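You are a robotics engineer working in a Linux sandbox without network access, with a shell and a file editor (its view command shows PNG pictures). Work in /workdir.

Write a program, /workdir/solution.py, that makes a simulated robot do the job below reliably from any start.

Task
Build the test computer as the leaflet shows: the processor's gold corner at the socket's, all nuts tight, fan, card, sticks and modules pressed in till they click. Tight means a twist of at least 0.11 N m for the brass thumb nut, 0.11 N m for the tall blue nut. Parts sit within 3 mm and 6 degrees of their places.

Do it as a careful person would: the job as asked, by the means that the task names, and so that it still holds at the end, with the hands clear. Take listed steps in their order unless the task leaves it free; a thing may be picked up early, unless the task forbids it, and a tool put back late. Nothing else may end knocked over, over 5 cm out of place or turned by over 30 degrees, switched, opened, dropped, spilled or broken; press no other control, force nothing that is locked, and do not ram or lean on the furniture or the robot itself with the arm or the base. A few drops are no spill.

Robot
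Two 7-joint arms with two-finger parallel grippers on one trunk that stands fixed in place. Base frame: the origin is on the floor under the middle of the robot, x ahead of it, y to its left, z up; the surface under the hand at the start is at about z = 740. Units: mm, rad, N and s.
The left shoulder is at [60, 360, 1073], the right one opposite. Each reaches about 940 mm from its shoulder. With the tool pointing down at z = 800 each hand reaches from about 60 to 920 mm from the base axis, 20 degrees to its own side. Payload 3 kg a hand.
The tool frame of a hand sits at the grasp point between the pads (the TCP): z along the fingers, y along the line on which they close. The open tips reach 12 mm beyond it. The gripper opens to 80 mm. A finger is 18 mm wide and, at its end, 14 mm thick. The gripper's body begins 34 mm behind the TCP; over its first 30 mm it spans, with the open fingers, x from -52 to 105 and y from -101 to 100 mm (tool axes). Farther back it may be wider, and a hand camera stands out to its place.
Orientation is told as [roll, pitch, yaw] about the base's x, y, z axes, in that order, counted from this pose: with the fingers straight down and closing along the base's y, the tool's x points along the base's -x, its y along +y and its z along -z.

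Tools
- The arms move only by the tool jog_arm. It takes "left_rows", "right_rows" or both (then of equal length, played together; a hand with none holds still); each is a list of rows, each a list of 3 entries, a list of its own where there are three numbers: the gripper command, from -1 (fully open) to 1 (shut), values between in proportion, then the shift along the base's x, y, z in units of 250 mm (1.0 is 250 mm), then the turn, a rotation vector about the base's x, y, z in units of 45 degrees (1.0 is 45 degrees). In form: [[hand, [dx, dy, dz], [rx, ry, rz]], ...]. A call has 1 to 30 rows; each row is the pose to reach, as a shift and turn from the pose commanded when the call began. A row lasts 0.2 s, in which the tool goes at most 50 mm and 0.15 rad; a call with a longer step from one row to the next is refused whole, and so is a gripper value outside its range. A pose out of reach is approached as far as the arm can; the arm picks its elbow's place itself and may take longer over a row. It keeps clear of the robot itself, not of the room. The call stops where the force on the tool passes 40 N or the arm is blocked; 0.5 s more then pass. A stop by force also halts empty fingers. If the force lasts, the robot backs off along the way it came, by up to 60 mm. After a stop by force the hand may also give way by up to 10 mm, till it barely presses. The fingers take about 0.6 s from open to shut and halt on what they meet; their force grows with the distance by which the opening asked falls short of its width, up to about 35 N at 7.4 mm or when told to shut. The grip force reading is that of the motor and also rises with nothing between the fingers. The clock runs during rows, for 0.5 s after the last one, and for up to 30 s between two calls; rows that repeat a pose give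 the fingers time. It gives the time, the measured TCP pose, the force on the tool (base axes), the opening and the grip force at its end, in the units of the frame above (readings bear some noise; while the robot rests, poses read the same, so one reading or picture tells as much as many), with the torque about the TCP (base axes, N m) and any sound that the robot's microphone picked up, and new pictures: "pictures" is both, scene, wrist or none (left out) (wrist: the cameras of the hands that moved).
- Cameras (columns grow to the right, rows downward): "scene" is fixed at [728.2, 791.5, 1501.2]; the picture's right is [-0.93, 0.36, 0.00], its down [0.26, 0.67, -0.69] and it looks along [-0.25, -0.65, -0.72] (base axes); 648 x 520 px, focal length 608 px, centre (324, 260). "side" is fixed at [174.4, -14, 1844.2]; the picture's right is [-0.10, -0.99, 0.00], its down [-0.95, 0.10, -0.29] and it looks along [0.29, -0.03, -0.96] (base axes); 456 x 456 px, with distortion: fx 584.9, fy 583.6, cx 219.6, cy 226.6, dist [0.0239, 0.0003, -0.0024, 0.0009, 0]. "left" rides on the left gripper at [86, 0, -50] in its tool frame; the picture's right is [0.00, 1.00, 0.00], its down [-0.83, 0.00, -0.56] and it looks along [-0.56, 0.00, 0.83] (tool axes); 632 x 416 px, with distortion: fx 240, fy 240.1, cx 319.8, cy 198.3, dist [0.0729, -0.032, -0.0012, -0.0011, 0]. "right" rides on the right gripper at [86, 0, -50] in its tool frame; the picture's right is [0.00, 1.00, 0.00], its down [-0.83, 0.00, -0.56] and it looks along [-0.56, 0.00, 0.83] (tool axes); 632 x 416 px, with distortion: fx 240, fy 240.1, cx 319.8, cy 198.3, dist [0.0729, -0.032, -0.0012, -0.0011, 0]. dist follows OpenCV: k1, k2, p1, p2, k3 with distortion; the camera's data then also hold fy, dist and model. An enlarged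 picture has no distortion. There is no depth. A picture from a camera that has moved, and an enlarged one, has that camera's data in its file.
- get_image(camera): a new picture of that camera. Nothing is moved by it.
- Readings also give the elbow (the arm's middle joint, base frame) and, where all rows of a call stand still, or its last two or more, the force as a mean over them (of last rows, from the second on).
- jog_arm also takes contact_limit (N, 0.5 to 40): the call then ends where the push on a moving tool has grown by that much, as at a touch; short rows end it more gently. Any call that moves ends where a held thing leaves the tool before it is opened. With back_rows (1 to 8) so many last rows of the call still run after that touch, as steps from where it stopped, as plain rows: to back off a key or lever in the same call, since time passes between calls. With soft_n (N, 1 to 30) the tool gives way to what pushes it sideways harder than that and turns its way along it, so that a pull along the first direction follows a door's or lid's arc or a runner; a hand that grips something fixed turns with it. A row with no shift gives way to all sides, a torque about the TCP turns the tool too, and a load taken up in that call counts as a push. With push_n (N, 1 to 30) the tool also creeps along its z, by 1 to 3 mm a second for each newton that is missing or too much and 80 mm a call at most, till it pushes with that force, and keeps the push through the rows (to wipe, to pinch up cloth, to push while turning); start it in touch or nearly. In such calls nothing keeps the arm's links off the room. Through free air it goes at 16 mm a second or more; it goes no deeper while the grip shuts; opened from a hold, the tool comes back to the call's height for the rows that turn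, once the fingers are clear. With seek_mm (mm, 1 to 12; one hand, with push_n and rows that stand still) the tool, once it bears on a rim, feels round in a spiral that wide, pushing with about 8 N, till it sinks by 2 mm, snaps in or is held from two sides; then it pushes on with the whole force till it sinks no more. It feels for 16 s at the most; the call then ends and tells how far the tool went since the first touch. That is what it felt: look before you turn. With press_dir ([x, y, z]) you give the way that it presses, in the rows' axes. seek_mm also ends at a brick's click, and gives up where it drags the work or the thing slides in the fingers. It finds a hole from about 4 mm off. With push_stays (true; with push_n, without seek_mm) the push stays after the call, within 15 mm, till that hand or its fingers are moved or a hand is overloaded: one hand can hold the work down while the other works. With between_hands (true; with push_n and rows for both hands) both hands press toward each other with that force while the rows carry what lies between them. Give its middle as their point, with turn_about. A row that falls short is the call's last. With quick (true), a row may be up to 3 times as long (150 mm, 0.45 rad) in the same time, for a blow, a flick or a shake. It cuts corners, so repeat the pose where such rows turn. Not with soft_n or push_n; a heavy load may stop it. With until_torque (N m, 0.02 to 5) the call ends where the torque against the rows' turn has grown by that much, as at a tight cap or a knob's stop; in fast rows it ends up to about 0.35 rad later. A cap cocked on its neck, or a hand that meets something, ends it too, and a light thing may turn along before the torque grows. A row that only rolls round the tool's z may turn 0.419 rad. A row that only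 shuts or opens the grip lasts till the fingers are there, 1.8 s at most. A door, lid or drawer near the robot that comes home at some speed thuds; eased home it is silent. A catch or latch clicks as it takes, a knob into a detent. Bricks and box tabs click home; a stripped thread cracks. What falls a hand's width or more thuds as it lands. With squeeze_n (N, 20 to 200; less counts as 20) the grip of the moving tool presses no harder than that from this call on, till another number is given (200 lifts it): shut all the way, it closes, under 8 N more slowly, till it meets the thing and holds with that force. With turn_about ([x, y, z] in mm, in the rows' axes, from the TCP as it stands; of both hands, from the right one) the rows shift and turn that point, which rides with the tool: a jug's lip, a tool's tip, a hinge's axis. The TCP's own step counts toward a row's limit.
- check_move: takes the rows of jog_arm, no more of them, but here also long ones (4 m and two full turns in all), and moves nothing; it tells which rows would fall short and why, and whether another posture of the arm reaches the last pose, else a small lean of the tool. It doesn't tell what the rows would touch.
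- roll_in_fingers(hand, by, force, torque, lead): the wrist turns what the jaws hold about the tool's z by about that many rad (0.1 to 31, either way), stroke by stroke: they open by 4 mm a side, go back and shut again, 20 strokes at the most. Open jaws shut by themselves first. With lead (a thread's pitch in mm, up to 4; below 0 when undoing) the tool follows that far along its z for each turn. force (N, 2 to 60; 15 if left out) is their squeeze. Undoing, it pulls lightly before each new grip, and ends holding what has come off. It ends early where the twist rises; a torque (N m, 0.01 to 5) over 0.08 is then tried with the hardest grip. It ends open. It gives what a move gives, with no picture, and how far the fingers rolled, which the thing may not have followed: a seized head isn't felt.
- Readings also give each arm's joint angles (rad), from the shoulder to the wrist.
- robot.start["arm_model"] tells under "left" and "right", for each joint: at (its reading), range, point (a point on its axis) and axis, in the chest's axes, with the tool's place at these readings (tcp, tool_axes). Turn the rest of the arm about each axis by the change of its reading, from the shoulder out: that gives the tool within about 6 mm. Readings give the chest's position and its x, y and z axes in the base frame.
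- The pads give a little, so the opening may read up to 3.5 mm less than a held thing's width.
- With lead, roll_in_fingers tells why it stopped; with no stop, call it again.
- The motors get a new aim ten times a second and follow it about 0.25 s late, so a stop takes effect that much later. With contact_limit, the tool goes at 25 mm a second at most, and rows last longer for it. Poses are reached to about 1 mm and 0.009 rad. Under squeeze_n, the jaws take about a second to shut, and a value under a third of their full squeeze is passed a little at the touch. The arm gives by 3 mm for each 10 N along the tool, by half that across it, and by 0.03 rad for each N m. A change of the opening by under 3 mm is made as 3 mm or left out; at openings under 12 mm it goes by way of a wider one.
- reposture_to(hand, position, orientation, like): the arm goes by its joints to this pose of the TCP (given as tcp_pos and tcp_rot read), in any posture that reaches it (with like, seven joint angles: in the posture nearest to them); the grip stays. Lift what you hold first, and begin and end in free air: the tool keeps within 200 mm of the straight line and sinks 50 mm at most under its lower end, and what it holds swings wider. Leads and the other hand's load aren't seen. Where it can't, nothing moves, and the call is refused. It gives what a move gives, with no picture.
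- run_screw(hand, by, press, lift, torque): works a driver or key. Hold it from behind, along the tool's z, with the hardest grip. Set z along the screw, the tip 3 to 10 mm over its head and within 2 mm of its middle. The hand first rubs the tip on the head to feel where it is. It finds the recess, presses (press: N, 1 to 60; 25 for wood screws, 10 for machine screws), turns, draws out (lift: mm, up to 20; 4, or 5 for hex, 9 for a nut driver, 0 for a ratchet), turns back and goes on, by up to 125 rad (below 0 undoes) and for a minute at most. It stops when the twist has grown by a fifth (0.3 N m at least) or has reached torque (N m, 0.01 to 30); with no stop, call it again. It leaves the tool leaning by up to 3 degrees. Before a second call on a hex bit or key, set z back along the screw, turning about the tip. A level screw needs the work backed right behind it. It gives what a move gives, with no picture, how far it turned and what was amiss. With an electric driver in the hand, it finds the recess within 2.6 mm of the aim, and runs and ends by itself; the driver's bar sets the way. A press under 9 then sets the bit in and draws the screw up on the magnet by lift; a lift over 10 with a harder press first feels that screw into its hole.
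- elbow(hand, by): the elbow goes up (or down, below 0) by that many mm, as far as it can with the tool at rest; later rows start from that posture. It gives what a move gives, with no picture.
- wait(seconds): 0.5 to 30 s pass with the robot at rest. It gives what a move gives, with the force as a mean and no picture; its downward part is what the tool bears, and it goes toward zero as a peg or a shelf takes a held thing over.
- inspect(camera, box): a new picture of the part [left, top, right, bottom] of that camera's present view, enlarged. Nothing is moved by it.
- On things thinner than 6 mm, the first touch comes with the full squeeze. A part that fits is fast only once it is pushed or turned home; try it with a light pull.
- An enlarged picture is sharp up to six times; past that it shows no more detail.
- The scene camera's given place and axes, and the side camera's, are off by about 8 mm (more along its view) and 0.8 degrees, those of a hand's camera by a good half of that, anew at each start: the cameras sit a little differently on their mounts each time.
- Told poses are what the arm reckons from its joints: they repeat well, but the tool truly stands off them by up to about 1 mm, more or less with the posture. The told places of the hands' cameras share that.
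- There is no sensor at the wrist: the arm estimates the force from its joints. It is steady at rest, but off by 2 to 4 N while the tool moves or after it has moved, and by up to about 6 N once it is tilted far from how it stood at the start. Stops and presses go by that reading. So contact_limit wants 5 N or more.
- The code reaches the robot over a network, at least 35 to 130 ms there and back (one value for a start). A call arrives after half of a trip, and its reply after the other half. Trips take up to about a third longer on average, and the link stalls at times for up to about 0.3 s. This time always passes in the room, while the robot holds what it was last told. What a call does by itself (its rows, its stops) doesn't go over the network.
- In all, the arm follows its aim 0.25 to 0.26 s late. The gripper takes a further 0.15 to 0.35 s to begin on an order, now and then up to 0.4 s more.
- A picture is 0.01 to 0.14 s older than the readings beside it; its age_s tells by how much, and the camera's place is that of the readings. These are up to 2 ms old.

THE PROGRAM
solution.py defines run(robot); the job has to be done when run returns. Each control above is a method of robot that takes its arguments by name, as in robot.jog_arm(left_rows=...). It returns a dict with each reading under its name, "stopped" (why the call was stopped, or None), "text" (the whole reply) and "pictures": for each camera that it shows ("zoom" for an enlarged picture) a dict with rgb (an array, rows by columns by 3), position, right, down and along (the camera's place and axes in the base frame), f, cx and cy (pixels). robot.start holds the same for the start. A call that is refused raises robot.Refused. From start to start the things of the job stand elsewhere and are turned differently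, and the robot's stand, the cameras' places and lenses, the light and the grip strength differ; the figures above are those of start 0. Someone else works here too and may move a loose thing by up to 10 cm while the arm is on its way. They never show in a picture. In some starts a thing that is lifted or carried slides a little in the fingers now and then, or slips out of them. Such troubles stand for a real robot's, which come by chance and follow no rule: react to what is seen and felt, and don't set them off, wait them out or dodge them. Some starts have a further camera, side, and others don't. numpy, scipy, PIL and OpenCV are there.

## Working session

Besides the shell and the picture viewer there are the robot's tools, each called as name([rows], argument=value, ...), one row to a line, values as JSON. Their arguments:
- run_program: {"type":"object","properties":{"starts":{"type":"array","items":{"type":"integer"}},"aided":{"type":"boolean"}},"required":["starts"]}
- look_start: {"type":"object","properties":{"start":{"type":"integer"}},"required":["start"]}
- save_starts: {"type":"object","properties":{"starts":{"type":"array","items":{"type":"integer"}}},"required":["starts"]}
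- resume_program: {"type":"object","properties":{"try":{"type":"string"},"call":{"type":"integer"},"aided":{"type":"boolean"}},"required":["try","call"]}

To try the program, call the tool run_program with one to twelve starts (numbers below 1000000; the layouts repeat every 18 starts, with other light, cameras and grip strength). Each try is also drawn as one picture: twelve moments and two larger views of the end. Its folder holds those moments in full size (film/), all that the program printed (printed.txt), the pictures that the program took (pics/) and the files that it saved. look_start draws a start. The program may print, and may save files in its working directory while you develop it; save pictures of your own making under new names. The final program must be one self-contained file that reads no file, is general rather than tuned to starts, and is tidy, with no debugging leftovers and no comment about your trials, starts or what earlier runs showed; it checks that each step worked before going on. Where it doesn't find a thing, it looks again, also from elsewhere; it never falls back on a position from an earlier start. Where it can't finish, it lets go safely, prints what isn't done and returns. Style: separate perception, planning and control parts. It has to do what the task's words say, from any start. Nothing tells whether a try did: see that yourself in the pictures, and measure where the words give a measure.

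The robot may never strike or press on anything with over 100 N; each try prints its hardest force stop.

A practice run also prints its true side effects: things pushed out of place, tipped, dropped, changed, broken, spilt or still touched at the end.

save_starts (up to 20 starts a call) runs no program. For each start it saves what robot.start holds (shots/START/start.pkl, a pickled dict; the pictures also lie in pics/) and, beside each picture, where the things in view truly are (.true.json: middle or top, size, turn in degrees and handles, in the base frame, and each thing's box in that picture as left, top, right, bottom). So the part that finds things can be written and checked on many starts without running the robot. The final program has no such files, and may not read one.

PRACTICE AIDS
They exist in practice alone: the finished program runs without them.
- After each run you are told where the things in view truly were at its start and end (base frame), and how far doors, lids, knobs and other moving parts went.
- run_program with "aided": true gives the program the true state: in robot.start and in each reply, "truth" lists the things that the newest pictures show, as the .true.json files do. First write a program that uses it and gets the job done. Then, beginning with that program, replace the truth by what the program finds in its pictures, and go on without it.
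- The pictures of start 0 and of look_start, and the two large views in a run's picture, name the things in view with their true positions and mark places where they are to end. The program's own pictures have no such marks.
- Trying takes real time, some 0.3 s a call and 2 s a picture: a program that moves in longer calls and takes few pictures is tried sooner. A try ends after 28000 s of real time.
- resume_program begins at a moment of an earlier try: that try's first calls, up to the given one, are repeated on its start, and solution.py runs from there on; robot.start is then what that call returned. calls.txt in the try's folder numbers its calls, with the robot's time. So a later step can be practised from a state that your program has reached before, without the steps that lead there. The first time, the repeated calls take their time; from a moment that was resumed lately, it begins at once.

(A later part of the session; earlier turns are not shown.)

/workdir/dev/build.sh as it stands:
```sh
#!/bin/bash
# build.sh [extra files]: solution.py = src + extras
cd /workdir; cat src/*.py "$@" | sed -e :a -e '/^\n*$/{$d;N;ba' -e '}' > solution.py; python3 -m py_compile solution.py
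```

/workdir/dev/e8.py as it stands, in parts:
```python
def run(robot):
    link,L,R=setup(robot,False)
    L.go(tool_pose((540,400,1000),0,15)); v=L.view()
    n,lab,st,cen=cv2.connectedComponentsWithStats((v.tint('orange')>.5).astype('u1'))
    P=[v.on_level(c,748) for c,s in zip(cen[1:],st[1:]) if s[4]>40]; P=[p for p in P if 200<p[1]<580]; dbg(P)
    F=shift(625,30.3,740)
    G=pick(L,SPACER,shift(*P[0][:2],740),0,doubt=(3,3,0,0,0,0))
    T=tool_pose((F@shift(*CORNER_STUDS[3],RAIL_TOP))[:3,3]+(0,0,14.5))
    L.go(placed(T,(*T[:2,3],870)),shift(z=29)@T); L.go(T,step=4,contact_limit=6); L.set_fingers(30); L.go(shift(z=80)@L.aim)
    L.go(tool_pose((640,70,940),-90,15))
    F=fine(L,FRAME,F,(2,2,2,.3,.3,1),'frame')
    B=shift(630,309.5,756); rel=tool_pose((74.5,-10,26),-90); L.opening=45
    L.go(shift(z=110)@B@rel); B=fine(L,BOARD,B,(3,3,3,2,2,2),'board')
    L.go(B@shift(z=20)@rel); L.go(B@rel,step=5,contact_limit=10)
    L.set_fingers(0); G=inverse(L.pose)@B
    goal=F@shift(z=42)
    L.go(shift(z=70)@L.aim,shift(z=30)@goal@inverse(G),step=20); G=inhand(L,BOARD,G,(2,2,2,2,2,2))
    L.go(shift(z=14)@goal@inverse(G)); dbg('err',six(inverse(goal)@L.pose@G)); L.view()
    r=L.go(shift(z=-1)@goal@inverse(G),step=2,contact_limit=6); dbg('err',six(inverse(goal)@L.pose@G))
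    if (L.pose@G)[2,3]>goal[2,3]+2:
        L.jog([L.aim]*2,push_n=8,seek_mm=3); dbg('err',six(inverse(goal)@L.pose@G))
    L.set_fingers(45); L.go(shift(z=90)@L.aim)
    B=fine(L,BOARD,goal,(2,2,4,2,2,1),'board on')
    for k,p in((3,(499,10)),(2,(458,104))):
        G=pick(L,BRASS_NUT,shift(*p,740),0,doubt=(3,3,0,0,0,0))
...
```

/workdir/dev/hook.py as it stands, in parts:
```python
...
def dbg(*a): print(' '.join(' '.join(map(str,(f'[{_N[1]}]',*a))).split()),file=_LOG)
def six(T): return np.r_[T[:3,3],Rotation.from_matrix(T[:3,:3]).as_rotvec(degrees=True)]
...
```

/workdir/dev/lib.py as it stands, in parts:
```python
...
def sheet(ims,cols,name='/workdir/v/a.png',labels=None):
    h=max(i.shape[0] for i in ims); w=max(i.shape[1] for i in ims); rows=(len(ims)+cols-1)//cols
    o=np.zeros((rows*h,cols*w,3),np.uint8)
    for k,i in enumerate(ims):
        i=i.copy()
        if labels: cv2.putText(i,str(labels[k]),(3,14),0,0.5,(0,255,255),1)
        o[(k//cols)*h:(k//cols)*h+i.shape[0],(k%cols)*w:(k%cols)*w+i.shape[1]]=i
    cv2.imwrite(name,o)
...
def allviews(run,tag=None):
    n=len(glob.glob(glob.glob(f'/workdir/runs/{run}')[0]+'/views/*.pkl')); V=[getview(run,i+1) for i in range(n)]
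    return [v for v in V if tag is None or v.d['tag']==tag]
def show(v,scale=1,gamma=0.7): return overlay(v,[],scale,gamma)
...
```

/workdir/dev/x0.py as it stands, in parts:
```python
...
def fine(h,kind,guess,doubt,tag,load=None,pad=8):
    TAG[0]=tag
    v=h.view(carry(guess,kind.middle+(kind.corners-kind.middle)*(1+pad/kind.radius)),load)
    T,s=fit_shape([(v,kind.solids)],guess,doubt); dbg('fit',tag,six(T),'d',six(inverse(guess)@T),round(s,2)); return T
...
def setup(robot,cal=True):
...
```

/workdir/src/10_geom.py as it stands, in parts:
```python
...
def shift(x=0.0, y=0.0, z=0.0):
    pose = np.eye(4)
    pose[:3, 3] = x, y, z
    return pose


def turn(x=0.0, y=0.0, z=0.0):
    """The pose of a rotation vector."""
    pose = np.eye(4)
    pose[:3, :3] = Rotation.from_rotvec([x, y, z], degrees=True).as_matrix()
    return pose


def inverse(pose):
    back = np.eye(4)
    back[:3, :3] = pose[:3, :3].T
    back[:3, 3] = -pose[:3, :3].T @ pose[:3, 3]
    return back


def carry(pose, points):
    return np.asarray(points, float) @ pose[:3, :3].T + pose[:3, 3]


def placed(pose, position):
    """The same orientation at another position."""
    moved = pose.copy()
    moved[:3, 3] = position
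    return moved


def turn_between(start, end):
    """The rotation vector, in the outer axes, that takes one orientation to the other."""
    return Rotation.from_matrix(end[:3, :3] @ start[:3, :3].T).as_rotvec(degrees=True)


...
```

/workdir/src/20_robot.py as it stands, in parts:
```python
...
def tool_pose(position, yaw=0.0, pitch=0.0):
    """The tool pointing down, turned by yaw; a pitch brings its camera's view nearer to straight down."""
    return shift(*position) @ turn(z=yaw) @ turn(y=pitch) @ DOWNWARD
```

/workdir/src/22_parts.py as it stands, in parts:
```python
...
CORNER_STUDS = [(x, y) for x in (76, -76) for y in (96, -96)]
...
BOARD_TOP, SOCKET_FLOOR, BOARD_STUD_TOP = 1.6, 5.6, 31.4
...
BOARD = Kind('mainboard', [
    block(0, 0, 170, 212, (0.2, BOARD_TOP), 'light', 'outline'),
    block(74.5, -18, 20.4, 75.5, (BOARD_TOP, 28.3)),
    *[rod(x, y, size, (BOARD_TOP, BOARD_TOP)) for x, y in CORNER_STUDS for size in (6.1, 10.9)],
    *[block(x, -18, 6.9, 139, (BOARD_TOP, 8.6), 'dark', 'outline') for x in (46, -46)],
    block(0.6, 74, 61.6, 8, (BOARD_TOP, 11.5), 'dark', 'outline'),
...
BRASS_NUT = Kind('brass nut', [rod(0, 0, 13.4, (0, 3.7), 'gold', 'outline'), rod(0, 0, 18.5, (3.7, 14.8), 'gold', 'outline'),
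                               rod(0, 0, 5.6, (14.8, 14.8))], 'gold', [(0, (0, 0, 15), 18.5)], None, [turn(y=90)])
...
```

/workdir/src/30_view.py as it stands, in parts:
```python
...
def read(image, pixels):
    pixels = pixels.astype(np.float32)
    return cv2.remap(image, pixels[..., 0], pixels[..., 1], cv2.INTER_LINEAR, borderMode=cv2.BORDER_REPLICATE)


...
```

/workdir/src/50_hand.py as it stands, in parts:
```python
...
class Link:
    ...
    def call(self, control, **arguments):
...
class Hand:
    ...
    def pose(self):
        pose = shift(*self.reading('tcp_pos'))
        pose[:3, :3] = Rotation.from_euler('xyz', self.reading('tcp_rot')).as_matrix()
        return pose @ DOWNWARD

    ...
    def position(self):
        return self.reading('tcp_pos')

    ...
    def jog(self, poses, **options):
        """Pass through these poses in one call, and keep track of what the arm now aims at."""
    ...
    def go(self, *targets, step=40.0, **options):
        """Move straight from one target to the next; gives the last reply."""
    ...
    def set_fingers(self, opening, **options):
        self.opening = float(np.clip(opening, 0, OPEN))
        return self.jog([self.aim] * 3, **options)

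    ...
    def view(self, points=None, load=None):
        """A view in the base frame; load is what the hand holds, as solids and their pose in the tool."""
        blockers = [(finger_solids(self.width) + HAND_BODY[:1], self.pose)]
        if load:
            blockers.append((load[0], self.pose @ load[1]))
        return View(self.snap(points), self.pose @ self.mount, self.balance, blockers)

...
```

```bash
cd /workdir && python3 - <<'E'
s=open('dev/e8.py').read()
s=s.replace("""    L.go(tool_pose((540,400,1000),0,15)); v=L.view()
""","""    L.opening=0; G=inverse(L.pose)@shift(600,400,860)
    L.go(shift(795,480,860)@turn(z=90)@inverse(G)); L.go(shift(795,480,750)@turn(z=90)@inverse(G))
    L.go(shift(795,480,737)@turn(z=90)@inverse(G),step=3,contact_limit=6); B=L.pose@G; dbg('parked',six(B)); L.set_fingers(45); L.go(shift(z=120)@L.aim)
    L.go(tool_pose((540,400,1000),0,15)); v=L.view()
""").replace("B=shift(630,309.5,756); rel","rel").replace("L.go(shift(z=110)@B@rel); B=fine","L.go(shift(z=160)@B@rel); L.go(shift(z=110)@B@rel); B=fine").replace("L.go(shift(z=70)@L.aim,shift(z=30)@goal@inverse(G),step=20)","L.go(shift(z=100)@L.aim,shift(600,300,850)@inverse(G),shift(z=60)@goal@inverse(G),shift(z=30)@goal@inverse(G),step=20)")
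open('dev/e8.py','w').write(s)
E
dev/build.sh dev/hook.py dev/x0.py dev/e8.py
```

```text
(no output)
```

resume_program(try="011_start0", call=83, aided=true)

```text
start 0: the program ran to its end; ended at 334 s after 91 calls; force stops 0; side effects: none; picture: runs/013_start0/film.png
truly, at the start (base frame, mm): small mainboard middle [594.0, 414.0, 769.0], turned 40.0 degrees; orange board spacer middle [519.0, 255.0, 747.0], turned 14.0 degrees; orange board spacer middle [687.0, 189.0, 747.0], turned -91.0 degrees; orange board spacer middle [483.0, 198.0, 747.0], turned 45.0 degrees; small processor middle [573.0, -160.0, 757.0], turned -90.0 degrees; heat sink middle [474.0, -277.0, 755.0], turned -102.0 degrees; brass thumb nut middle [549.0, 182.0, 747.0], turned 173.0 degrees; brass thumb nut middle [439.0, 43.0, 747.0], turned -76.0 degrees; brass thumb nut middle [458.0, 104.0, 747.0], turned 125.0 degrees; brass thumb nut middle [499.0, 10.0, 747.0], turned 23.0 degrees; tall blue nut middle [430.0, -81.0, 749.0], turned -16.0 degrees; tall blue nut middle [448.0, -34.0, 749.0], turned -148.0 degrees; white sink fan middle [564.0, -283.0, 752.0], turned 117.0 degrees; blue memory stick middle [717.0, -285.0, 762.0], turned -90.0 degrees; blue memory stick middle [675.0, -285.0, 762.0], turned -90.0 degrees; green network card middle [675.0, -152.0, 776.0], turned -90.0 degrees
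truly, at the end (base frame, mm): small mainboard middle [572.0, 10.0, 798.0], turned -103.0 degrees; orange board spacer middle [666.0, 87.0, 775.0], turned 3.0 degrees; orange board spacer middle [475.0, -66.0, 775.0], turned -135.0 degrees; orange board spacer middle [624.0, -99.0, 775.0], turned -110.0 degrees; orange board spacer middle [519.0, 122.0, 775.0], turned 32.0 degrees; small processor middle [573.0, -160.0, 757.0], turned -90.0 degrees; heat sink middle [474.0, -277.0, 755.0], turned -102.0 degrees; brass thumb nut middle [549.0, 182.0, 747.0], turned 173.0 degrees; brass thumb nut middle [439.0, 43.0, 747.0], turned -76.0 degrees; brass thumb nut middle [553.0, 124.0, 749.0], turned -10.0 degrees; brass thumb nut middle [476.0, -65.0, 796.0], turned 110.0 degrees; tall blue nut middle [430.0, -81.0, 749.0], turned -16.0 degrees; tall blue nut middle [448.0, -34.0, 749.0], turned -148.0 degrees; white sink fan middle [564.0, -283.0, 752.0], turned 117.0 degrees; blue memory stick middle [717.0, -285.0, 762.0], turned -90.0 degrees; blue memory stick middle [675.0, -285.0, 762.0], turned -90.0 degrees
```

```bash
cd /workdir && cut -c1-330 runs/013_start0/log.txt | grep -v ' view '
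```

```text
[3] l  13r g0  > 803.9 553.5 885.7 | 0.3 0.0 0.1 | F -3 1 -5 T 0.04 -0.21 -0.03 w 20.8 35 
[4] l  3r g0  > 804.7 554.7 775.2 | 0.0 -0.1 0.1 | F -0 2 -4 T -0.12 -0.05 -0.02 w 20.8 35 
[5] l  5r g0 contact=6 > 804.3 554.8 769.3 | -0.1 0.0 0.1 | F -1 2 -3 T -0.06 -0.14 -0.04 w 20.8 35 row 5: TOUCH
[5] parked [794.61 480.12 744.03 -0.05 0.31 89.84]
[6] l  3r g45  > 804.4 554.7 769.2 | -0.1 -0.1 0.1 | F -0 2 -0 T -0.25 0.04 -0.06 w 44.8 0 
[7] l  3r g45  > 804.1 554.4 888.1 | -0.1 -0.1 0.1 | F -1 3 -2 T -0.38 -0.07 -0.03 w 44.8 0 
[8] l  9r g45  > 539.8 399.7 1000.5 | 0.1 14.7 0.2 | F -2 1 -1 T -0.18 -0.01 -0.06 w 44.8 0 
[9] [array([558.61, 403.25, 748. ])]
[10] l  7r g28  > 559.1 402.9 818.9 | 0.1 0.1 0.2 | F 0 1 -2 T -0.09 0.19 0.06 w 27.8 0 
[11] fit spacer [558.37 403.61 740. 0. 0. 0. ] d [-0.24 0.35 0. 0. 0. 0. ] 0.83
[12] l  2r g28  > 558.1 403.5 765.6 | 0.1 0.1 0.3 | F -0 2 -1 T -0.22 0.11 -0.02 w 27.8 0 
[13] l  3r g28 contact=10 > 558.8 403.3 754.3 | 0.1 0.0 0.3 | F -1 0 -2 T -0.13 0.07 0.04 w 27.8 0 
[14] l  3r g0  > 558.8 403.3 754.2 | 0.1 0.0 0.3 | F -0 -0 -2 T -0.08 0.09 0.06 w 12.4 35 
[15] inhand spacer [ 0.43 0.28 14.2 ] -> [ 0.57 -0.03 13.77] rot [-0.02 0.09 -0.01] 0.91
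[16] l  2r g0  > 558.3 403.2 813.6 | 0.1 0.1 0.2 | F 0 1 -1 T -0.26 0.10 0.00 w 12.4 35 
[17] l  14r g0  > 548.5 -65.8 811.9 | -0.1 -0.1 -0.1 | F -0 2 -2 T -0.20 0.06 0.10 w 12.4 35 
[18] l  8r g0 contact=6 > 548.7 -66.0 807.3 | 0.0 -0.1 -0.1 | F -0 1 -1 T -0.16 0.07 0.10 w 12.4 35 row 3: TOUCH
[19] l  3r g30  > 548.7 -66.0 807.3 | 0.0 -0.1 -0.1 | F -0 1 -2 T -0.15 0.07 0.13 w 30.4 0 
[20] l  2r g30  > 548.5 -65.6 887.2 | 0.0 -0.1 -0.2 | F 0 0 -3 T -0.15 0.14 -0.03 w 30.4 0 
[21] l  14r g30  > 639.7 70.0 940.3 | 0.2 15.0 -90.1 | F -1 0 -0 T -0.08 -0.15 -0.05 w 30.4 0 
[22] fit frame [624.14 30.65 739.68 -0.1 -0.06 -0.21] d [-0.86 0.35 -0.32 -0.1 -0.06 -0.21] 0.53
[23] l  14r g45  > 804.7 554.8 929.2 | -0.3 0.3 -0.3 | F 0 1 -1 T -0.20 0.06 -0.07 w 45.4 0 
[24] l  2r g45  > 804.9 554.7 879.6 | -0.2 0.2 0.1 | F -0 2 -0 T -0.32 0.08 0.05 w 45.4 0 
[25] fit board [794.4 480.15 740.22 0.06 0.09 90.03] d [ 0.04 0.2 -3.81 -0.08 -0.21 0.19] 0.92
[26] l  3r g45  > 804.7 555.1 787.1 | -0.2 0.2 0.1 | F -1 0 -0 T -0.07 0.00 -0.01 w 45.4 0 
[27] l  5r g45 contact=10 > 805.0 555.2 765.6 | -0.2 0.3 0.1 | F -2 2 -1 T -0.20 -0.18 0.07 w 45.4 0 
[28] l  3r g0  > 804.5 554.7 765.6 | 0.2 0.2 0.0 | F -1 1 -2 T 0.04 -0.11 -0.01 w 20.9 35 
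[29] l  28r g0  > 688.8 136.4 870.8 | 0.3 0.0 -90.2 | F -0 2 -5 T -0.18 -0.16 -0.03 w 20.9 35 
[30] l  8r g0  > 699.0 20.7 837.2 | 0.4 0.0 -90.2 | F -1 2 -6 T -0.22 -0.21 0.06 w 20.9 35 
[31] inhand mainboard [ 10.02 -74.66 25.11] -> [ 9.97 -74.5 24.81] rot [-0.12 -0.04 0.12] 0.81
[32] l  1r g0  > 698.4 20.7 821.4 | 0.4 0.1 -90.2 | F -2 3 -6 T -0.32 -0.29 -0.04 w 20.9 35 
[32] err [ 0.03 0.21 14.41 0.1 -0.22 -0.07]
[34] l  8r g0 contact=6 > 699.3 20.6 807.6 | 0.2 0.1 -90.2 | F -1 3 -3 T -0.38 0.01 -0.12 w 20.9 35 
[34] err [ 0.84 0.14 0.83 0.1 -0.04 -0.07]
[35] l  3r g45  > 698.2 21.2 805.5 | 0.2 0.1 -90.2 | F -1 2 -3 T -0.37 -0.03 -0.01 w 44.9 0 
[36] l  3r g45  > 698.7 20.8 894.1 | 0.1 0.2 -90.2 | F -1 1 -1 T -0.14 -0.09 -0.10 w 44.9 0 
[37] fit board on [624.62 31.4 782.25 0.12 0.04 -0.25] d [ 0.53 0.68 0.57 0.22 0.1 -0.04] 0.89
[38] l  16r g32  > 498.9 9.1 820.4 | 0.0 -0.1 0.2 | F -1 1 -1 T -0.14 0.00 -0.06 w 32.9 0 
[39] fit brass nut [499.65 10.61 740. 0. 0. 0. ] d [0.65 0.61 0. 0. 0. 0. ] 0.6
[40] l  2r g32  > 499.5 10.5 766.0 | 0.0 -0.1 0.1 | F 1 0 -2 T -0.09 0.16 -0.04 w 32.9 0 
[41] l  3r g32 contact=10 > 498.9 10.6 755.1 | 0.0 -0.1 0.1 | F -0 1 -3 T -0.10 0.02 0.01 w 32.9 0 
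[42] l  3r g0  > 499.0 10.6 755.1 | 0.0 -0.1 0.1 | F 0 1 -3 T -0.14 0.03 0.02 w 17.0 35 
[43] inhand brass nut [-0.62 0.01 15.1 ] -> [-0.06 0.02 14.63] rot [-0.1 -0.07 -0.01] 0.7
[44] l  2r g0  > 499.4 10.2 815.4 | 0.0 -0.1 0.1 | F -0 2 -2 T -0.42 0.19 0.00 w 17.0 35 
[45] l  5r g0  > 549.0 -65.2 813.4 | -0.1 -0.2 0.1 | F -2 1 -2 T -0.25 -0.18 -0.04 w 17.0 35 
[46] l  8r g0 contact=6 > 547.7 -65.1 803.5 | 0.0 -0.2 0.1 | F -0 0 -2 T -0.14 -0.15 0.10 w 17.0 35 row 7: TOUCH
[47] l  2r g0 push_n=5 > 547.7 -65.1 803.5 | 0.0 -0.1 0.1 | F -4 2 8 T -0.05 -0.06 0.08 w 17.0 35 
[48] l roll_in_fingers  by=6.3 lead=0.8 force=20 torque=0.2 > 548.0 -64.6 815.2 | 0.1 0.5 -79.5 | F -2 2 -1 T -0.20 -0.10 -0.06 w 79.9 0 stopped: TOUCH | fingers rolled: 4.538 | strokes: 2
[49] l roll_in_fingers  by=6.3 lead=0.8 force=20 torque=0.2 > 556.1 -59.7 815.8 | -0.3 -0.2 100.3 | F -2 0 -2 T -0.09 -0.17 0.02 w 11.2 0 fingers rolled: 6.283 | strokes: 3
[50] l roll_in_fingers  by=6.3 lead=0.8 force=20 torque=0.2 > 554.8 -59.7 816.1 | -0.2 -0.2 100.3 | F -0 2 -1 T -0.19 0.12 -0.04 w 11.2 0 fingers rolled: 6.283 | strokes: 3
[51] l  3r g32  > 554.8 -59.7 816.1 | -0.2 -0.2 100.3 | F -0 1 -1 T -0.18 0.13 -0.04 w 32.2 0 
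[52] l  2r g32  > 555.2 -59.2 875.9 | -0.2 -0.2 100.4 | F -0 1 -2 T -0.31 0.12 -0.05 w 32.2 0 
[53] fit nut [550.43 -63.91 787.79 0.12 0.04 -0.25] d [2.22 0.38 2.09 0. 0. 0. ] 0.04
[54] l  28r g32  > 485.7 56.5 899.8 | 0.2 0.1 -75.3 | F -1 1 -2 T -0.13 0.05 0.02 w 32.2 0 
[55] l  13r g32  > 457.8 104.2 819.7 | 0.1 0.0 -0.2 | F 1 2 -2 T -0.24 0.13 -0.10 w 32.2 0 
[56] fit brass nut [457.83 105.1 740. 0. 0. 0. ] d [-0.17 1.1 0. 0. 0. 0. ] 0.59
[57] l  2r g32  > 457.7 105.1 766.7 | 0.1 0.0 -0.2 | F 2 1 -0 T -0.19 0.24 0.00 w 32.2 0 
[58] l  3r g32 contact=10 > 458.3 104.8 755.0 | 0.0 0.0 -0.2 | F 0 2 -1 T -0.21 0.18 -0.06 w 32.2 0 
[59] l  3r g0  > 458.4 104.8 755.0 | 0.0 0.0 -0.2 | F 1 2 -1 T -0.22 0.19 -0.08 w 17.8 35 
[60] inhand brass nut [ 0.57 0.3 15. ] -> [ 0.48 -0.02 14.79] rot [ 0.17 -0.1 -0.06] 0.59
[61] l  2r g0  > 457.9 105.6 814.6 | 0.1 0.0 -0.2 | F -1 2 -2 T -0.31 0.03 0.02 w 17.8 35 
[62] l  5r g0  > 549.4 127.7 813.1 | -0.2 -0.3 0.2 | F -2 -0 -2 T -0.10 -0.09 0.03 w 17.8 35 
[63] l  7r g0 contact=6 > 549.5 127.7 800.8 | -0.1 0.2 -0.3 | F -0 1 -1 T -0.29 0.13 -0.11 w 17.8 35 row 7: TOUCH
[64] l  2r g0 push_n=5 > 549.8 127.6 800.6 | -0.3 0.0 -0.3 | F -1 2 7 T -0.43 0.06 -0.11 w 17.8 35 
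[65] l  13r g0 push_n=4 until_t=0.2 > 549.7 126.9 796.1 | 0.3 -0.5 -89.8 | F -1 -1 5 T -0.32 0.05 -0.02 w 17.8 35 
[66] l  3r g27  > 550.0 127.0 796.3 | 0.3 -0.5 -89.9 | F -2 1 -0 T -0.23 0.00 0.01 w 26.8 0 
[67] l  13r g27  > 542.5 125.3 795.7 | -0.9 0.5 -1.3 | F -21 1 11 T -0.39 0.08 -0.51 w 26.9 1 
[68] l  3r g0  > 546.9 125.5 795.9 | -0.8 0.1 -0.1 | F -9 -2 7 T -0.27 0.11 -0.10 w 0.0 28 
[69] l  13r g0 push_n=4 until_t=0.2 > 549.3 126.5 796.2 | 0.0 -1.0 -90.0 | F -2 -0 6 T -0.18 0.09 0.03 w 0.0 27 
[70] l  3r g27  > 549.2 126.7 796.3 | 0.0 -0.9 -89.9 | F -0 -0 -1 T -0.12 0.02 0.08 w 27.0 0 
[71] l  13r g27  > 545.9 126.0 795.6 | -1.1 0.2 -0.6 | F -13 -0 5 T -0.25 0.11 -0.34 w 27.2 1 
[72] l  3r g0  > 548.6 127.2 796.0 | -1.2 0.2 -0.1 | F -4 -1 3 T -0.15 0.00 0.04 w 0.0 26 
[73] l  13r g0 push_n=4 until_t=0.2 > 549.4 125.9 795.7 | 0.1 -1.4 -90.0 | F -0 -1 5 T -0.23 0.10 0.10 w 0.0 26 
[74] l  3r g27  > 549.3 126.1 795.9 | 0.0 -1.5 -89.9 | F -1 0 -1 T -0.17 -0.02 0.03 w 27.0 0 
[75] l  13r g27  > 546.9 127.2 795.6 | -1.7 0.1 -0.2 | F -8 3 7 T -0.40 0.22 -0.22 w 26.8 0 
[76] l  3r g0  > 548.9 126.7 795.9 | -1.8 0.2 -0.2 | F -2 1 6 T -0.25 0.22 0.06 w 0.0 27 
[77] l  13r g0 push_n=4 until_t=0.2 > 549.6 126.5 795.9 | 0.0 -1.7 -89.9 | F -1 -0 4 T -0.22 -0.15 0.02 w 0.0 28 
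[78] l  3r g27  > 549.5 126.6 796.0 | -0.1 -1.6 -89.9 | F -1 1 -2 T -0.15 -0.13 -0.04 w 27.0 0 
[79] l  13r g27  > 547.6 126.6 795.6 | -2.0 0.1 0.0 | F -7 2 4 T -0.33 0.00 -0.11 w 27.0 0 
[80] l  3r g0  > 548.7 127.5 796.1 | -2.0 0.2 0.0 | F -4 1 5 T -0.14 0.13 -0.03 w 0.0 27 
[81] l  13r g0 push_n=4 until_t=0.2 > 549.2 127.0 796.1 | 0.1 -1.9 -89.9 | F 0 -2 6 T -0.25 0.07 0.03 w 0.0 28 
[82] l  3r g27  > 549.0 127.1 796.3 | 0.0 -1.8 -89.9 | F -0 0 0 T -0.21 0.07 -0.06 w 27.0 0 
[83] l  13r g27  > 547.7 127.7 795.4 | -2.2 0.0 0.1 | F -3 3 3 T -0.26 0.16 -0.07 w 26.9 0 
[84] l  3r g0  > 549.1 127.7 795.7 | -2.2 0.0 0.3 | F -2 0 3 T -0.18 0.22 0.02 w 0.0 27 
[85] l  13r g0 push_n=4 until_t=0.2 > 549.7 127.1 796.0 | 0.3 -1.9 -89.9 | F 1 1 2 T -0.22 -0.05 -0.06 w 0.0 28 
[86] l  3r g27  > 549.7 127.2 796.3 | 0.2 -1.9 -89.8 | F -0 2 -2 T -0.17 -0.01 -0.12 w 26.9 0 
[87] l  13r g27  > 547.9 127.9 795.4 | -2.2 0.0 0.1 | F -4 5 4 T -0.43 0.15 -0.02 w 26.7 0 
[88] l  3r g0  > 548.9 127.2 795.9 | -1.8 -0.1 0.2 | F -2 4 5 T -0.22 0.25 -0.09 w 0.0 27 
[89] l  3r g32  > 548.6 127.0 796.0 | -1.8 -0.2 0.0 | F -1 1 -2 T -0.23 0.05 -0.03 w 32.1 0 
[90] l  2r g32  > 548.9 127.4 854.0 | -1.8 -0.3 0.1 | F -1 0 -3 T -0.07 0.07 -0.11 w 32.0 0 
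[91] fit nut [548.05 126.28 779.18 0.12 0.04 -0.25] d [-0.98 -1.46 -6.92 0. 0. 0. ] 0.03
```

View /workdir/runs/013_start0/film.png

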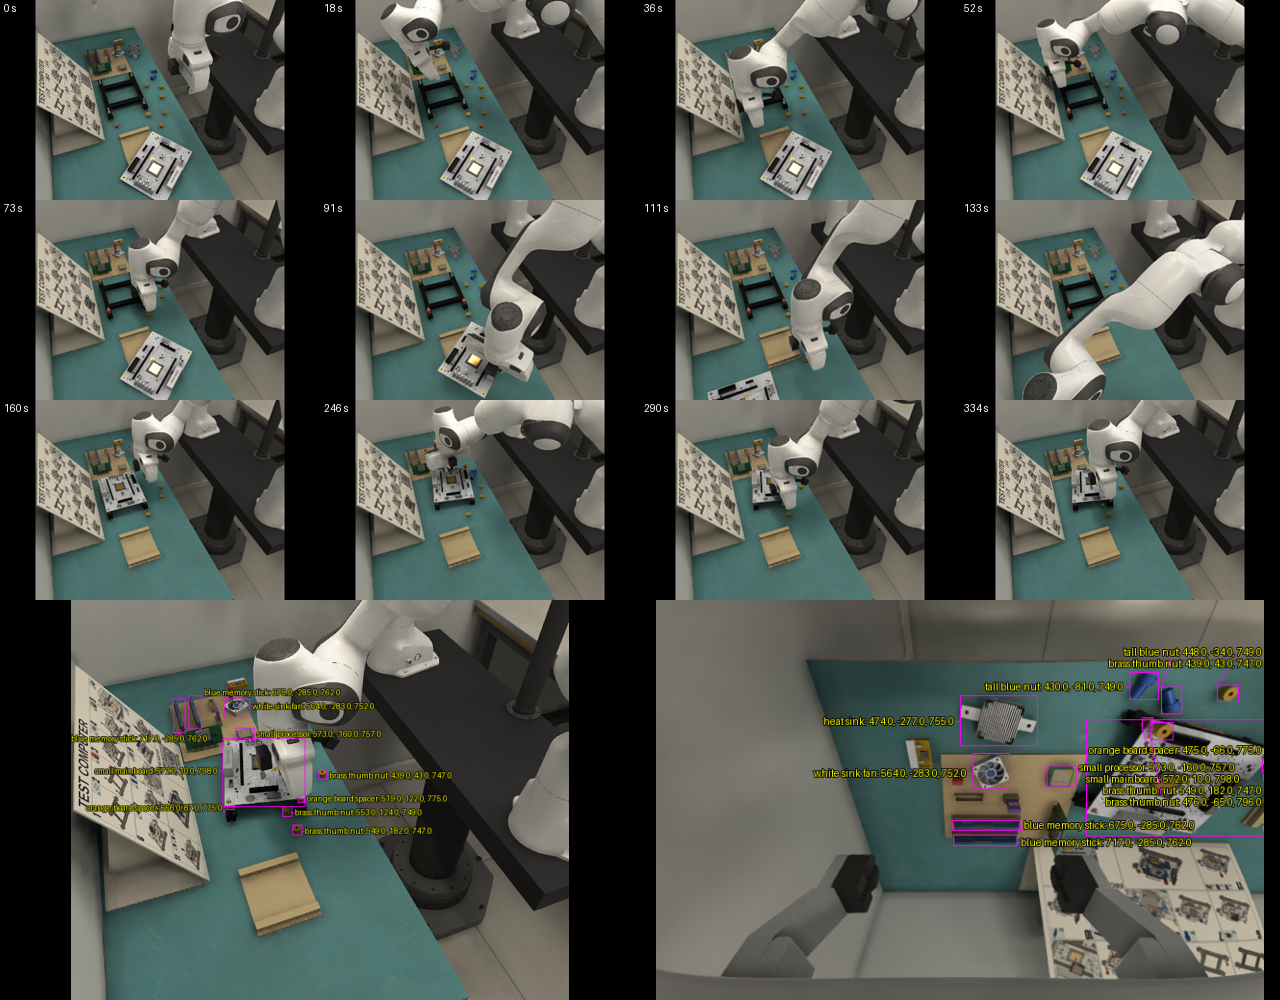

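```bash
cd /workdir && sed -n 126,134p runs/013_start0/calls.txt; cat > dev/e9.py <<'E'
def strokes(h,P,hi,lo,n,torque=0.3,pitch=0.0,open_=24):
    for i in range(n):
        k=int(np.ceil((hi-lo)/12)); h.opening=0
        r=h.jog([tool_pose(P,y) for y in np.linspace(hi,lo,k+1)[1:]],until_torque=torque)
        if r['stopped']: return True
        P[2]-=pitch*(hi-lo)/360
        k=int(np.ceil((hi-lo)/23))
        rows=[(open_,lo)]+[(open_,y) for y in np.linspace(lo,hi,k+1)[1:]]+[(open_,hi),(0,hi)]
        a=h.aim
        h.link.call('jog_arm',**{h.side+'_rows':[[1-o/40,((P-a[:3,3])/250).tolist(),(turn_between(a,tool_pose(P,y))/45).tolist()] for o,y in rows]},pictures='none')
        h.aim=tool_pose(P+0.25*(h.position-P),hi)
def run(robot):
    link,L,R=setup(robot,False); L.opening=0
    B=shift(624.62,31.4,782.1)@turn(z=-.25); k=3
    P=carry(B,(*CORNER_STUDS[k],BOARD_TOP+15))
    T=tool_pose(P,-58)
    L.go(placed(T,(*T[:2,3],870)),shift(z=14)@T); L.go(T,step=2,contact_limit=6)
    P[2]=L.position[2]-0.7
    seat=B@shift(*CORNER_STUDS[k],BOARD_TOP); z=5
    for j in range(9):
        done=strokes(L,P,-58,-148,4,pitch=0.8)
        if done: break
        L.set_fingers(24); T=fine(L,BRASS_NUT,seat@shift(z=z),(0,0,3,0,0,0),'nut'); z=T[2,3]-seat[2,3]; dbg('height',z); P[2]=T[2,3]+14.5
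        L.go(tool_pose(P,-58)); L.set_fingers(0)
    link.call('wait',seconds=1)
    L.set_fingers(24); link.call('wait',seconds=1); T=fine(L,BRASS_NUT,seat@shift(z=z),(0,0,3,0,0,0),'nut'); dbg('height',T[2,3]-seat[2,3])
    L.go(tool_pose(P,-58)); L.set_fingers(0)
    for y in range(-62,-110,-4): L.go(tool_pose(P,y))
    L.set_fingers(24); L.go(shift(z=80)@L.aim); fine(L,BOARD,B,(2,2,2,1,1,1),'board')
E
dev/build.sh dev/hook.py dev/x0.py dev/e9.py
```

```text
126 159.0 s inspect
127 160.0 s jog_arm
128 161.5 s jog_arm
129 163.4 s jog_arm
130 164.4 s jog_arm
131 195.5 s roll_in_fingers
132 218.6 s roll_in_fingers
133 245.7 s roll_in_fingers
134 247.0 s jog_arm
```

resume_program(try="013_start0", call=127, aided=true)

```text
start 0: the program ran to its end; ended at 407 s after 133 calls; force stops 1, the hardest at 40 N; side effects: none; picture: runs/014_start0/film.png
truly, at the start (base frame, mm): small mainboard middle [594.0, 414.0, 769.0], turned 40.0 degrees; orange board spacer middle [519.0, 255.0, 747.0], turned 14.0 degrees; orange board spacer middle [687.0, 189.0, 747.0], turned -91.0 degrees; orange board spacer middle [483.0, 198.0, 747.0], turned 45.0 degrees; small processor middle [573.0, -160.0, 757.0], turned -90.0 degrees; heat sink middle [474.0, -277.0, 755.0], turned -102.0 degrees; brass thumb nut middle [549.0, 182.0, 747.0], turned 173.0 degrees; brass thumb nut middle [439.0, 43.0, 747.0], turned -76.0 degrees; brass thumb nut middle [458.0, 104.0, 747.0], turned 125.0 degrees; brass thumb nut middle [499.0, 10.0, 747.0], turned 23.0 degrees; tall blue nut middle [430.0, -81.0, 749.0], turned -16.0 degrees; tall blue nut middle [448.0, -34.0, 749.0], turned -148.0 degrees; white sink fan middle [564.0, -283.0, 752.0], turned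 117.0 degrees; blue memory stick middle [717.0, -285.0, 762.0], turned -90.0 degrees; blue memory stick middle [675.0, -285.0, 762.0], turned -90.0 degrees; green network card middle [675.0, -152.0, 776.0], turned -90.0 degrees
truly, at the end (base frame, mm): small mainboard middle [614.0, 49.0, 798.0], turned -99.0 degrees; orange board spacer middle [704.0, 130.0, 775.0], turned 7.0 degrees; orange board spacer middle [559.0, 403.0, 747.0], turned -115.0 degrees; orange board spacer middle [675.0, -59.0, 775.0], turned -101.0 degrees; orange board spacer middle [555.0, 155.0, 775.0], turned 36.0 degrees; small processor middle [573.0, -160.0, 757.0], turned -90.0 degrees; heat sink middle [474.0, -277.0, 755.0], turned -102.0 degrees; brass thumb nut middle [550.0, 189.0, 747.0], turned 174.0 degrees; brass thumb nut middle [439.0, 43.0, 747.0], turned -76.0 degrees; brass thumb nut middle [458.0, 104.0, 747.0], turned 125.0 degrees; brass thumb nut middle [524.0, -35.0, 794.0], turned -60.0 degrees; tall blue nut middle [430.0, -81.0, 749.0], turned -16.0 degrees; tall blue nut middle [448.0, -34.0, 749.0], turned -148.0 degrees; white sink fan middle [564.0, -283.0, 752.0], turned 117.0 degrees; blue memory stick middle [717.0, -285.0, 762.0], turned -90.0 degrees; blue memory stick middle [675.0, -285.0, 762.0], turned -90.0 degrees
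```

```bash
cd /workdir && cut -c1-230 runs/014_start0/log.txt | grep -v ' view ' | awk 'NR<32 || /height|TOUCH|stop|row/' | head -60; diff <(head -127 runs/013_start0/calls.txt) <(head -127 runs/014_start0/calls.txt) | head
```

```text
[3] l  11r g0  > 547.9 -64.2 813.4 | -0.1 0.1 -57.5 | F -2 -0 -1 T -0.03 -0.15 0.01 w 17.0 35 stops so far: 1, the hardest at 40 N
[4] l  8r g0 contact=6 > 547.2 -64.2 804.8 | -0.1 0.1 -58.0 | F -1 0 -1 T -0.12 -0.08 0.00 w 17.0 35 stops so far: 1, the hardest at 40 N | row 6: TOUCH
[5] l  8r g0 until_t=0.3 > 547.7 -64.4 804.6 | -0.2 0.1 -148.0 | F -4 2 -1 T -0.25 -0.01 0.06 w 17.0 36 stops so far: 1, the hardest at 40 N
[6] l  7r g0  > 548.8 -65.4 803.8 | -0.1 -0.3 -58.0 | F -2 -3 0 T -0.02 -0.05 0.03 w 17.0 35 stops so far: 1, the hardest at 40 N
[7] l  8r g0 until_t=0.3 > 547.4 -65.0 803.6 | -0.1 -0.3 -148.0 | F -6 -2 -3 T -0.07 -0.08 -0.02 w 17.0 35 stops so far: 1, the hardest at 40 N
[8] l  7r g0  > 548.6 -64.7 803.5 | 0.0 0.1 -57.9 | F -2 -1 -2 T -0.12 0.07 0.07 w 17.0 35 stops so far: 1, the hardest at 40 N
[9] l  8r g0 until_t=0.3 > 548.7 -64.7 803.3 | 0.0 0.1 -148.1 | F -1 0 -1 T -0.31 -0.07 -0.02 w 17.0 35 stops so far: 1, the hardest at 40 N
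[10] l  7r g0  > 548.3 -64.0 804.2 | -0.1 0.2 -57.7 | F -3 0 -2 T -0.18 -0.08 0.05 w 17.0 35 stops so far: 1, the hardest at 40 N
[11] l  8r g0 until_t=0.3 > 549.5 -64.2 803.8 | 0.0 0.0 -147.8 | F -0 1 -1 T -0.18 0.02 -0.01 w 17.0 35 stops so far: 1, the hardest at 40 N
[12] l  7r g0  > 548.3 -64.2 803.2 | -0.1 0.0 -58.1 | F -2 0 -2 T -0.30 0.04 -0.03 w 17.0 35 stops so far: 1, the hardest at 40 N
[13] l  3r g24  > 548.6 -63.5 803.6 | -0.1 0.0 -58.1 | F -1 2 -2 T -0.30 0.02 -0.04 w 24.0 0 stops so far: 1, the hardest at 40 N
[14] fit nut [548.2 -64.27 786.39 0. 0. -0.25] d [ 0. 0. -2.31 0. 0. 0. ] 0.29
[14] height 2.6937010333371063
[15] l  1r g24  > 548.5 -63.5 800.8 | -0.1 0.0 -58.1 | F -1 2 -2 T -0.27 0.04 0.01 w 24.0 0 stops so far: 1, the hardest at 40 N
[16] l  3r g0  > 548.0 -63.8 800.8 | -0.1 0.0 -58.1 | F -4 0 -2 T -0.26 0.02 0.04 w 17.1 35 stops so far: 1, the hardest at 40 N
[17] l  8r g0 until_t=0.3 > 546.5 -64.7 800.5 | -0.1 -0.1 -147.8 | F -6 1 -1 T -0.16 0.08 -0.06 w 17.1 35 stops so far: 1, the hardest at 40 N
[18] l  7r g0  > 549.3 -63.9 801.0 | 0.0 0.2 -57.7 | F -0 1 -3 T -0.21 0.06 -0.02 w 17.1 35 stops so far: 1, the hardest at 40 N
[19] l  8r g0 until_t=0.3 > 548.3 -63.6 800.6 | -0.1 0.2 -148.1 | F -4 4 -2 T -0.23 0.03 -0.04 w 17.1 35 stops so far: 1, the hardest at 40 N
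[20] l  7r g0  > 549.4 -64.6 800.5 | 0.1 0.0 -57.9 | F 1 2 -1 T -0.14 0.00 -0.09 w 17.1 35 stops so far: 1, the hardest at 40 N
[21] l  8r g0 until_t=0.3 > 547.5 -64.0 800.3 | 0.0 0.0 -148.1 | F -3 5 -1 T -0.29 0.08 0.01 w 17.1 35 stops so far: 1, the hardest at 40 N
[22] l  7r g0  > 548.7 -63.7 800.2 | 0.4 0.0 -57.6 | F -1 4 0 T -0.23 0.06 -0.02 w 17.1 35 stops so far: 1, the hardest at 40 N
[23] l  8r g0 until_t=0.3 > 548.0 -63.5 800.1 | 0.1 0.1 -147.9 | F -4 7 -1 T -0.18 -0.04 -0.07 w 17.1 35 stops so far: 1, the hardest at 40 N
[24] l  7r g0  > 549.1 -64.4 799.8 | 0.0 0.0 -57.6 | F 0 1 -2 T -0.06 -0.01 -0.01 w 17.1 36 stops so far: 1, the hardest at 40 N
[25] l  3r g24  > 549.1 -64.4 799.8 | 0.0 0.0 -58.1 | F -0 1 -2 T -0.07 0.07 -0.05 w 24.1 0 stops so far: 1, the hardest at 40 N
[26] fit nut [548.2 -64.27 786.64 0. 0. -0.25] d [0. 0. 0.25 0. 0. 0. ] 0.14
[26] height 2.9448458875984898
[27] l  1r g24  > 548.9 -64.4 800.9 | 0.0 0.0 -58.1 | F -0 1 -2 T -0.10 0.04 -0.09 w 24.1 0 stops so far: 1, the hardest at 40 N
[28] l  3r g0  > 548.9 -64.3 800.8 | 0.0 0.0 -57.6 | F -0 1 -2 T -0.08 0.01 -0.03 w 17.1 35 stops so far: 1, the hardest at 40 N
[29] l  8r g0 until_t=0.3 > 547.5 -64.0 800.6 | -0.1 0.1 -148.5 | F -4 4 -0 T -0.25 -0.14 -0.12 w 17.1 36 stops so far: 1, the hardest at 40 N
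[30] l  7r g0  > 549.0 -64.5 801.1 | 0.3 0.1 -58.0 | F 2 1 -1 T -0.11 0.15 0.01 w 17.1 35 stops so far: 1, the hardest at 40 N
[31] l  8r g0 until_t=0.3 > 547.2 -64.2 801.0 | 0.1 0.1 -148.1 | F -3 3 -1 T -0.04 0.13 0.04 w 17.1 35 stops so far: 1, the hardest at 40 N
[32] l  7r g0  > 549.1 -64.9 801.5 | 0.1 -0.1 -57.5 | F 0 1 -0 T -0.25 -0.13 0.03 w 17.0 35 stops so far: 1, the hardest at 40 N
[33] l  8r g0 until_t=0.3 > 546.6 -64.1 801.2 | 0.0 -0.2 -148.3 | F -7 3 3 T -0.08 -0.09 0.04 w 17.0 35 stops so far: 1, the hardest at 40 N
[34] l  7r g0  > 548.5 -64.1 800.6 | 0.1 -0.4 -57.6 | F -0 3 -2 T -0.42 -0.02 -0.05 w 17.1 35 stops so far: 1, the hardest at 40 N
[35] l  8r g0 until_t=0.3 > 547.3 -64.1 800.5 | -0.1 0.0 -148.0 | F -4 3 -2 T -0.01 0.02 -0.04 w 17.1 36 stops so far: 1, the hardest at 40 N
[36] l  7r g0  > 548.6 -64.9 800.4 | 0.0 -0.1 -57.4 | F -1 -2 -2 T -0.24 0.02 0.00 w 17.0 35 stops so far: 1, the hardest at 40 N
[37] l  3r g24  > 548.6 -64.3 800.3 | 0.0 -0.1 -57.9 | F -1 1 -2 T -0.09 -0.01 -0.03 w 24.0 0 stops so far: 1, the hardest at 40 N
[38] height -0.10341863978362653
[39] l  1r g24  > 548.5 -64.4 798.1 | 0.0 -0.1 -57.9 | F -0 1 -1 T -0.09 0.06 -0.03 w 24.0 0 stops so far: 1, the hardest at 40 N
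[40] l  3r g0  > 548.3 -64.7 798.2 | -0.1 -0.1 -57.9 | F -1 -0 -1 T -0.12 0.08 -0.02 w 17.1 35 stops so far: 1, the hardest at 40 N
[41] l  8r g0 until_t=0.3 > 545.5 -65.7 798.1 | -0.1 0.1 -147.8 | F -10 2 -0 T -0.17 0.06 -0.13 w 17.0 35 stops so far: 1, the hardest at 40 N
[42] l  7r g0  > 551.9 -64.3 798.7 | 0.3 -0.4 -57.8 | F 1 -4 -2 T -0.11 0.08 -0.01 w 0.0 24 stops so far: 1, the hardest at 40 N
[43] l  8r g0 until_t=0.3 > 550.2 -63.4 797.6 | 0.5 0.1 -148.1 | F -1 -1 -1 T -0.27 -0.07 0.05 w 0.0 24 stops so far: 1, the hardest at 40 N
[44] l  7r g0  > 549.3 -63.1 797.1 | 0.3 0.0 -58.1 | F 1 2 -1 T -0.29 0.23 0.01 w 0.0 27 stops so far: 1, the hardest at 40 N
[45] l  8r g0 until_t=0.3 > 549.2 -63.8 797.7 | 0.0 -0.2 -148.4 | F -1 2 -2 T -0.31 0.08 -0.02 w 0.0 27 stops so far: 1, the hardest at 40 N
[46] l  7r g0  > 549.5 -63.7 797.3 | 0.2 -0.3 -58.0 | F 0 1 -2 T -0.19 0.06 -0.03 w 0.0 27 stops so far: 1, the hardest at 40 N
[47] l  8r g0 until_t=0.3 > 548.5 -63.4 797.7 | 0.4 0.2 -148.1 | F 1 0 -1 T -0.17 0.22 -0.01 w 0.0 28 stops so far: 1, the hardest at 40 N
[48] l  7r g0  > 548.8 -63.7 796.9 | 0.0 -0.1 -57.6 | F -0 1 -1 T -0.12 0.09 0.06 w 0.0 27 stops so far: 1, the hardest at 40 N
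[49] l  3r g24  > 548.5 -64.1 796.9 | 0.0 -0.2 -57.7 | F -1 -1 -1 T -0.12 0.11 0.06 w 23.8 0 stops so far: 1, the hardest at 40 N
[50] height 3.043665137367043
[51] l  1r g24  > 548.4 -64.1 800.7 | -0.1 -0.2 -57.7 | F -0 -1 -2 T -0.16 0.00 0.01 w 23.9 0 stops so far: 1, the hardest at 40 N
[52] l  3r g0  > 548.4 -64.1 800.7 | -0.1 -0.2 -57.7 | F -0 1 -1 T -0.13 -0.03 0.00 w 0.0 27 stops so far: 1, the hardest at 40 N
[53] l  8r g0 until_t=0.3 > 548.5 -63.9 800.8 | 0.1 0.1 -148.4 | F -1 2 -2 T -0.30 0.04 -0.01 w 0.0 28 stops so far: 1, the hardest at 40 N
[54] l  7r g0  > 548.2 -64.5 801.6 | -0.1 -0.1 -57.7 | F -1 1 -0 T -0.26 -0.03 -0.02 w 0.0 27 stops so far: 1, the hardest at 40 N
[55] l  8r g0 until_t=0.3 > 548.5 -64.2 801.6 | 0.3 0.0 -148.3 | F -2 2 -2 T -0.24 -0.03 0.00 w 0.0 27 stops so far: 1, the hardest at 40 N
[56] l  7r g0  > 548.2 -64.0 800.9 | 0.2 0.2 -58.0 | F 1 1 -2 T -0.20 0.18 -0.01 w 0.0 28 stops so far: 1, the hardest at 40 N
[57] l  8r g0 until_t=0.3 > 548.3 -63.7 801.3 | -0.2 0.1 -148.1 | F -1 2 -1 T -0.20 0.04 0.01 w 0.0 28 stops so far: 1, the hardest at 40 N
[58] l  7r g0  > 548.6 -64.0 800.4 | 0.3 0.0 -57.9 | F -1 1 -2 T -0.32 0.00 -0.06 w 0.0 27 stops so far: 1, the hardest at 40 N
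[59] l  8r g0 until_t=0.3 > 548.9 -64.1 800.6 | 0.2 -0.2 -148.1 | F -1 -0 -1 T -0.08 0.01 0.03 w 0.0 27 stops so far: 1, the hardest at 40 N
[60] l  7r g0  > 548.0 -64.0 800.5 | -0.2 0.1 -57.8 | F -0 1 -1 T -0.23 0.13 -0.08 w 0.0 27 stops so far: 1, the hardest at 40 N
88,101c88,101
< 88 103.1 s jog_arm
< 89 104.6 s jog_arm
< 90 105.8 s jog_arm
< 91 108.3 s jog_arm
< 92 108.3 s inspect
< 93 110.7 s jog_arm
< 94 110.8 s inspect
< 95 111.8 s jog_arm
< 96 112.9 s jog_arm
```

View /workdir/runs/014_start0/film.png

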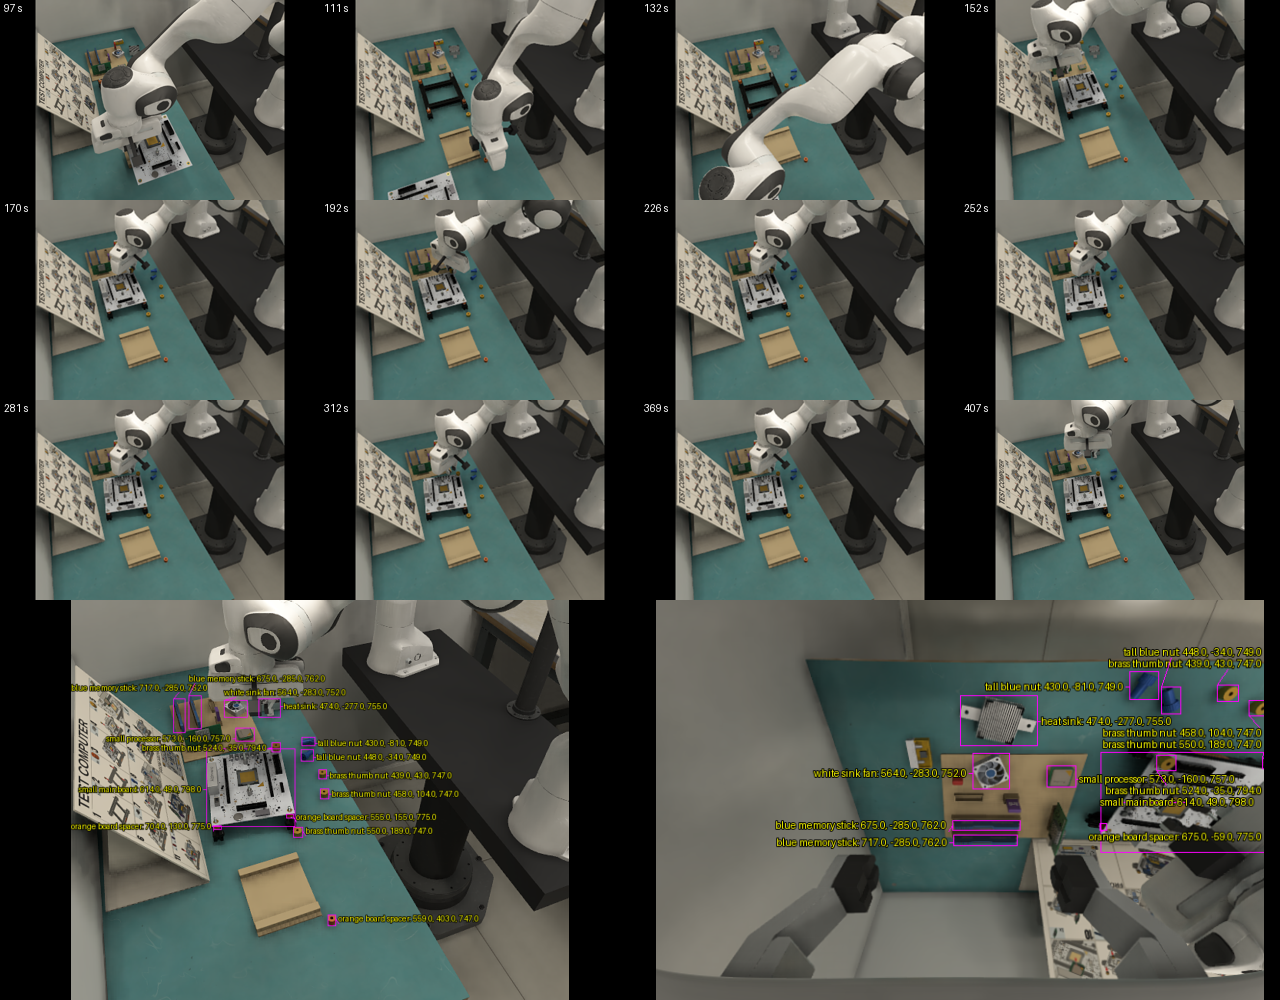

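```bash
cd /workdir && python3 -c "
exec(open('/workdir/dev/lib.py').read())
V=allviews('014*'); 
sheet([show(v,0.66) for v in V[:4]]+[show(v,0.66) for v in allviews('013*') if v.d['tag'] in('inhand',)][2:4],3)"; sed -n 1,3p runs/014_start0/calls.txt; sed -n 130,140p runs/014_start0/calls.txt
```

```text
1 1.6 s jog_arm
2 3.3 s jog_arm
3 4.4 s wait
130 163.5 s jog_arm
131 165.3 s jog_arm
132 167.5 s jog_arm
133 170.2 s jog_arm
134 172.4 s jog_arm
135 175.4 s jog_arm
136 177.5 s jog_arm
137 180.8 s jog_arm
138 183.0 s jog_arm
139 186.1 s jog_arm
140 187.4 s jog_arm
```

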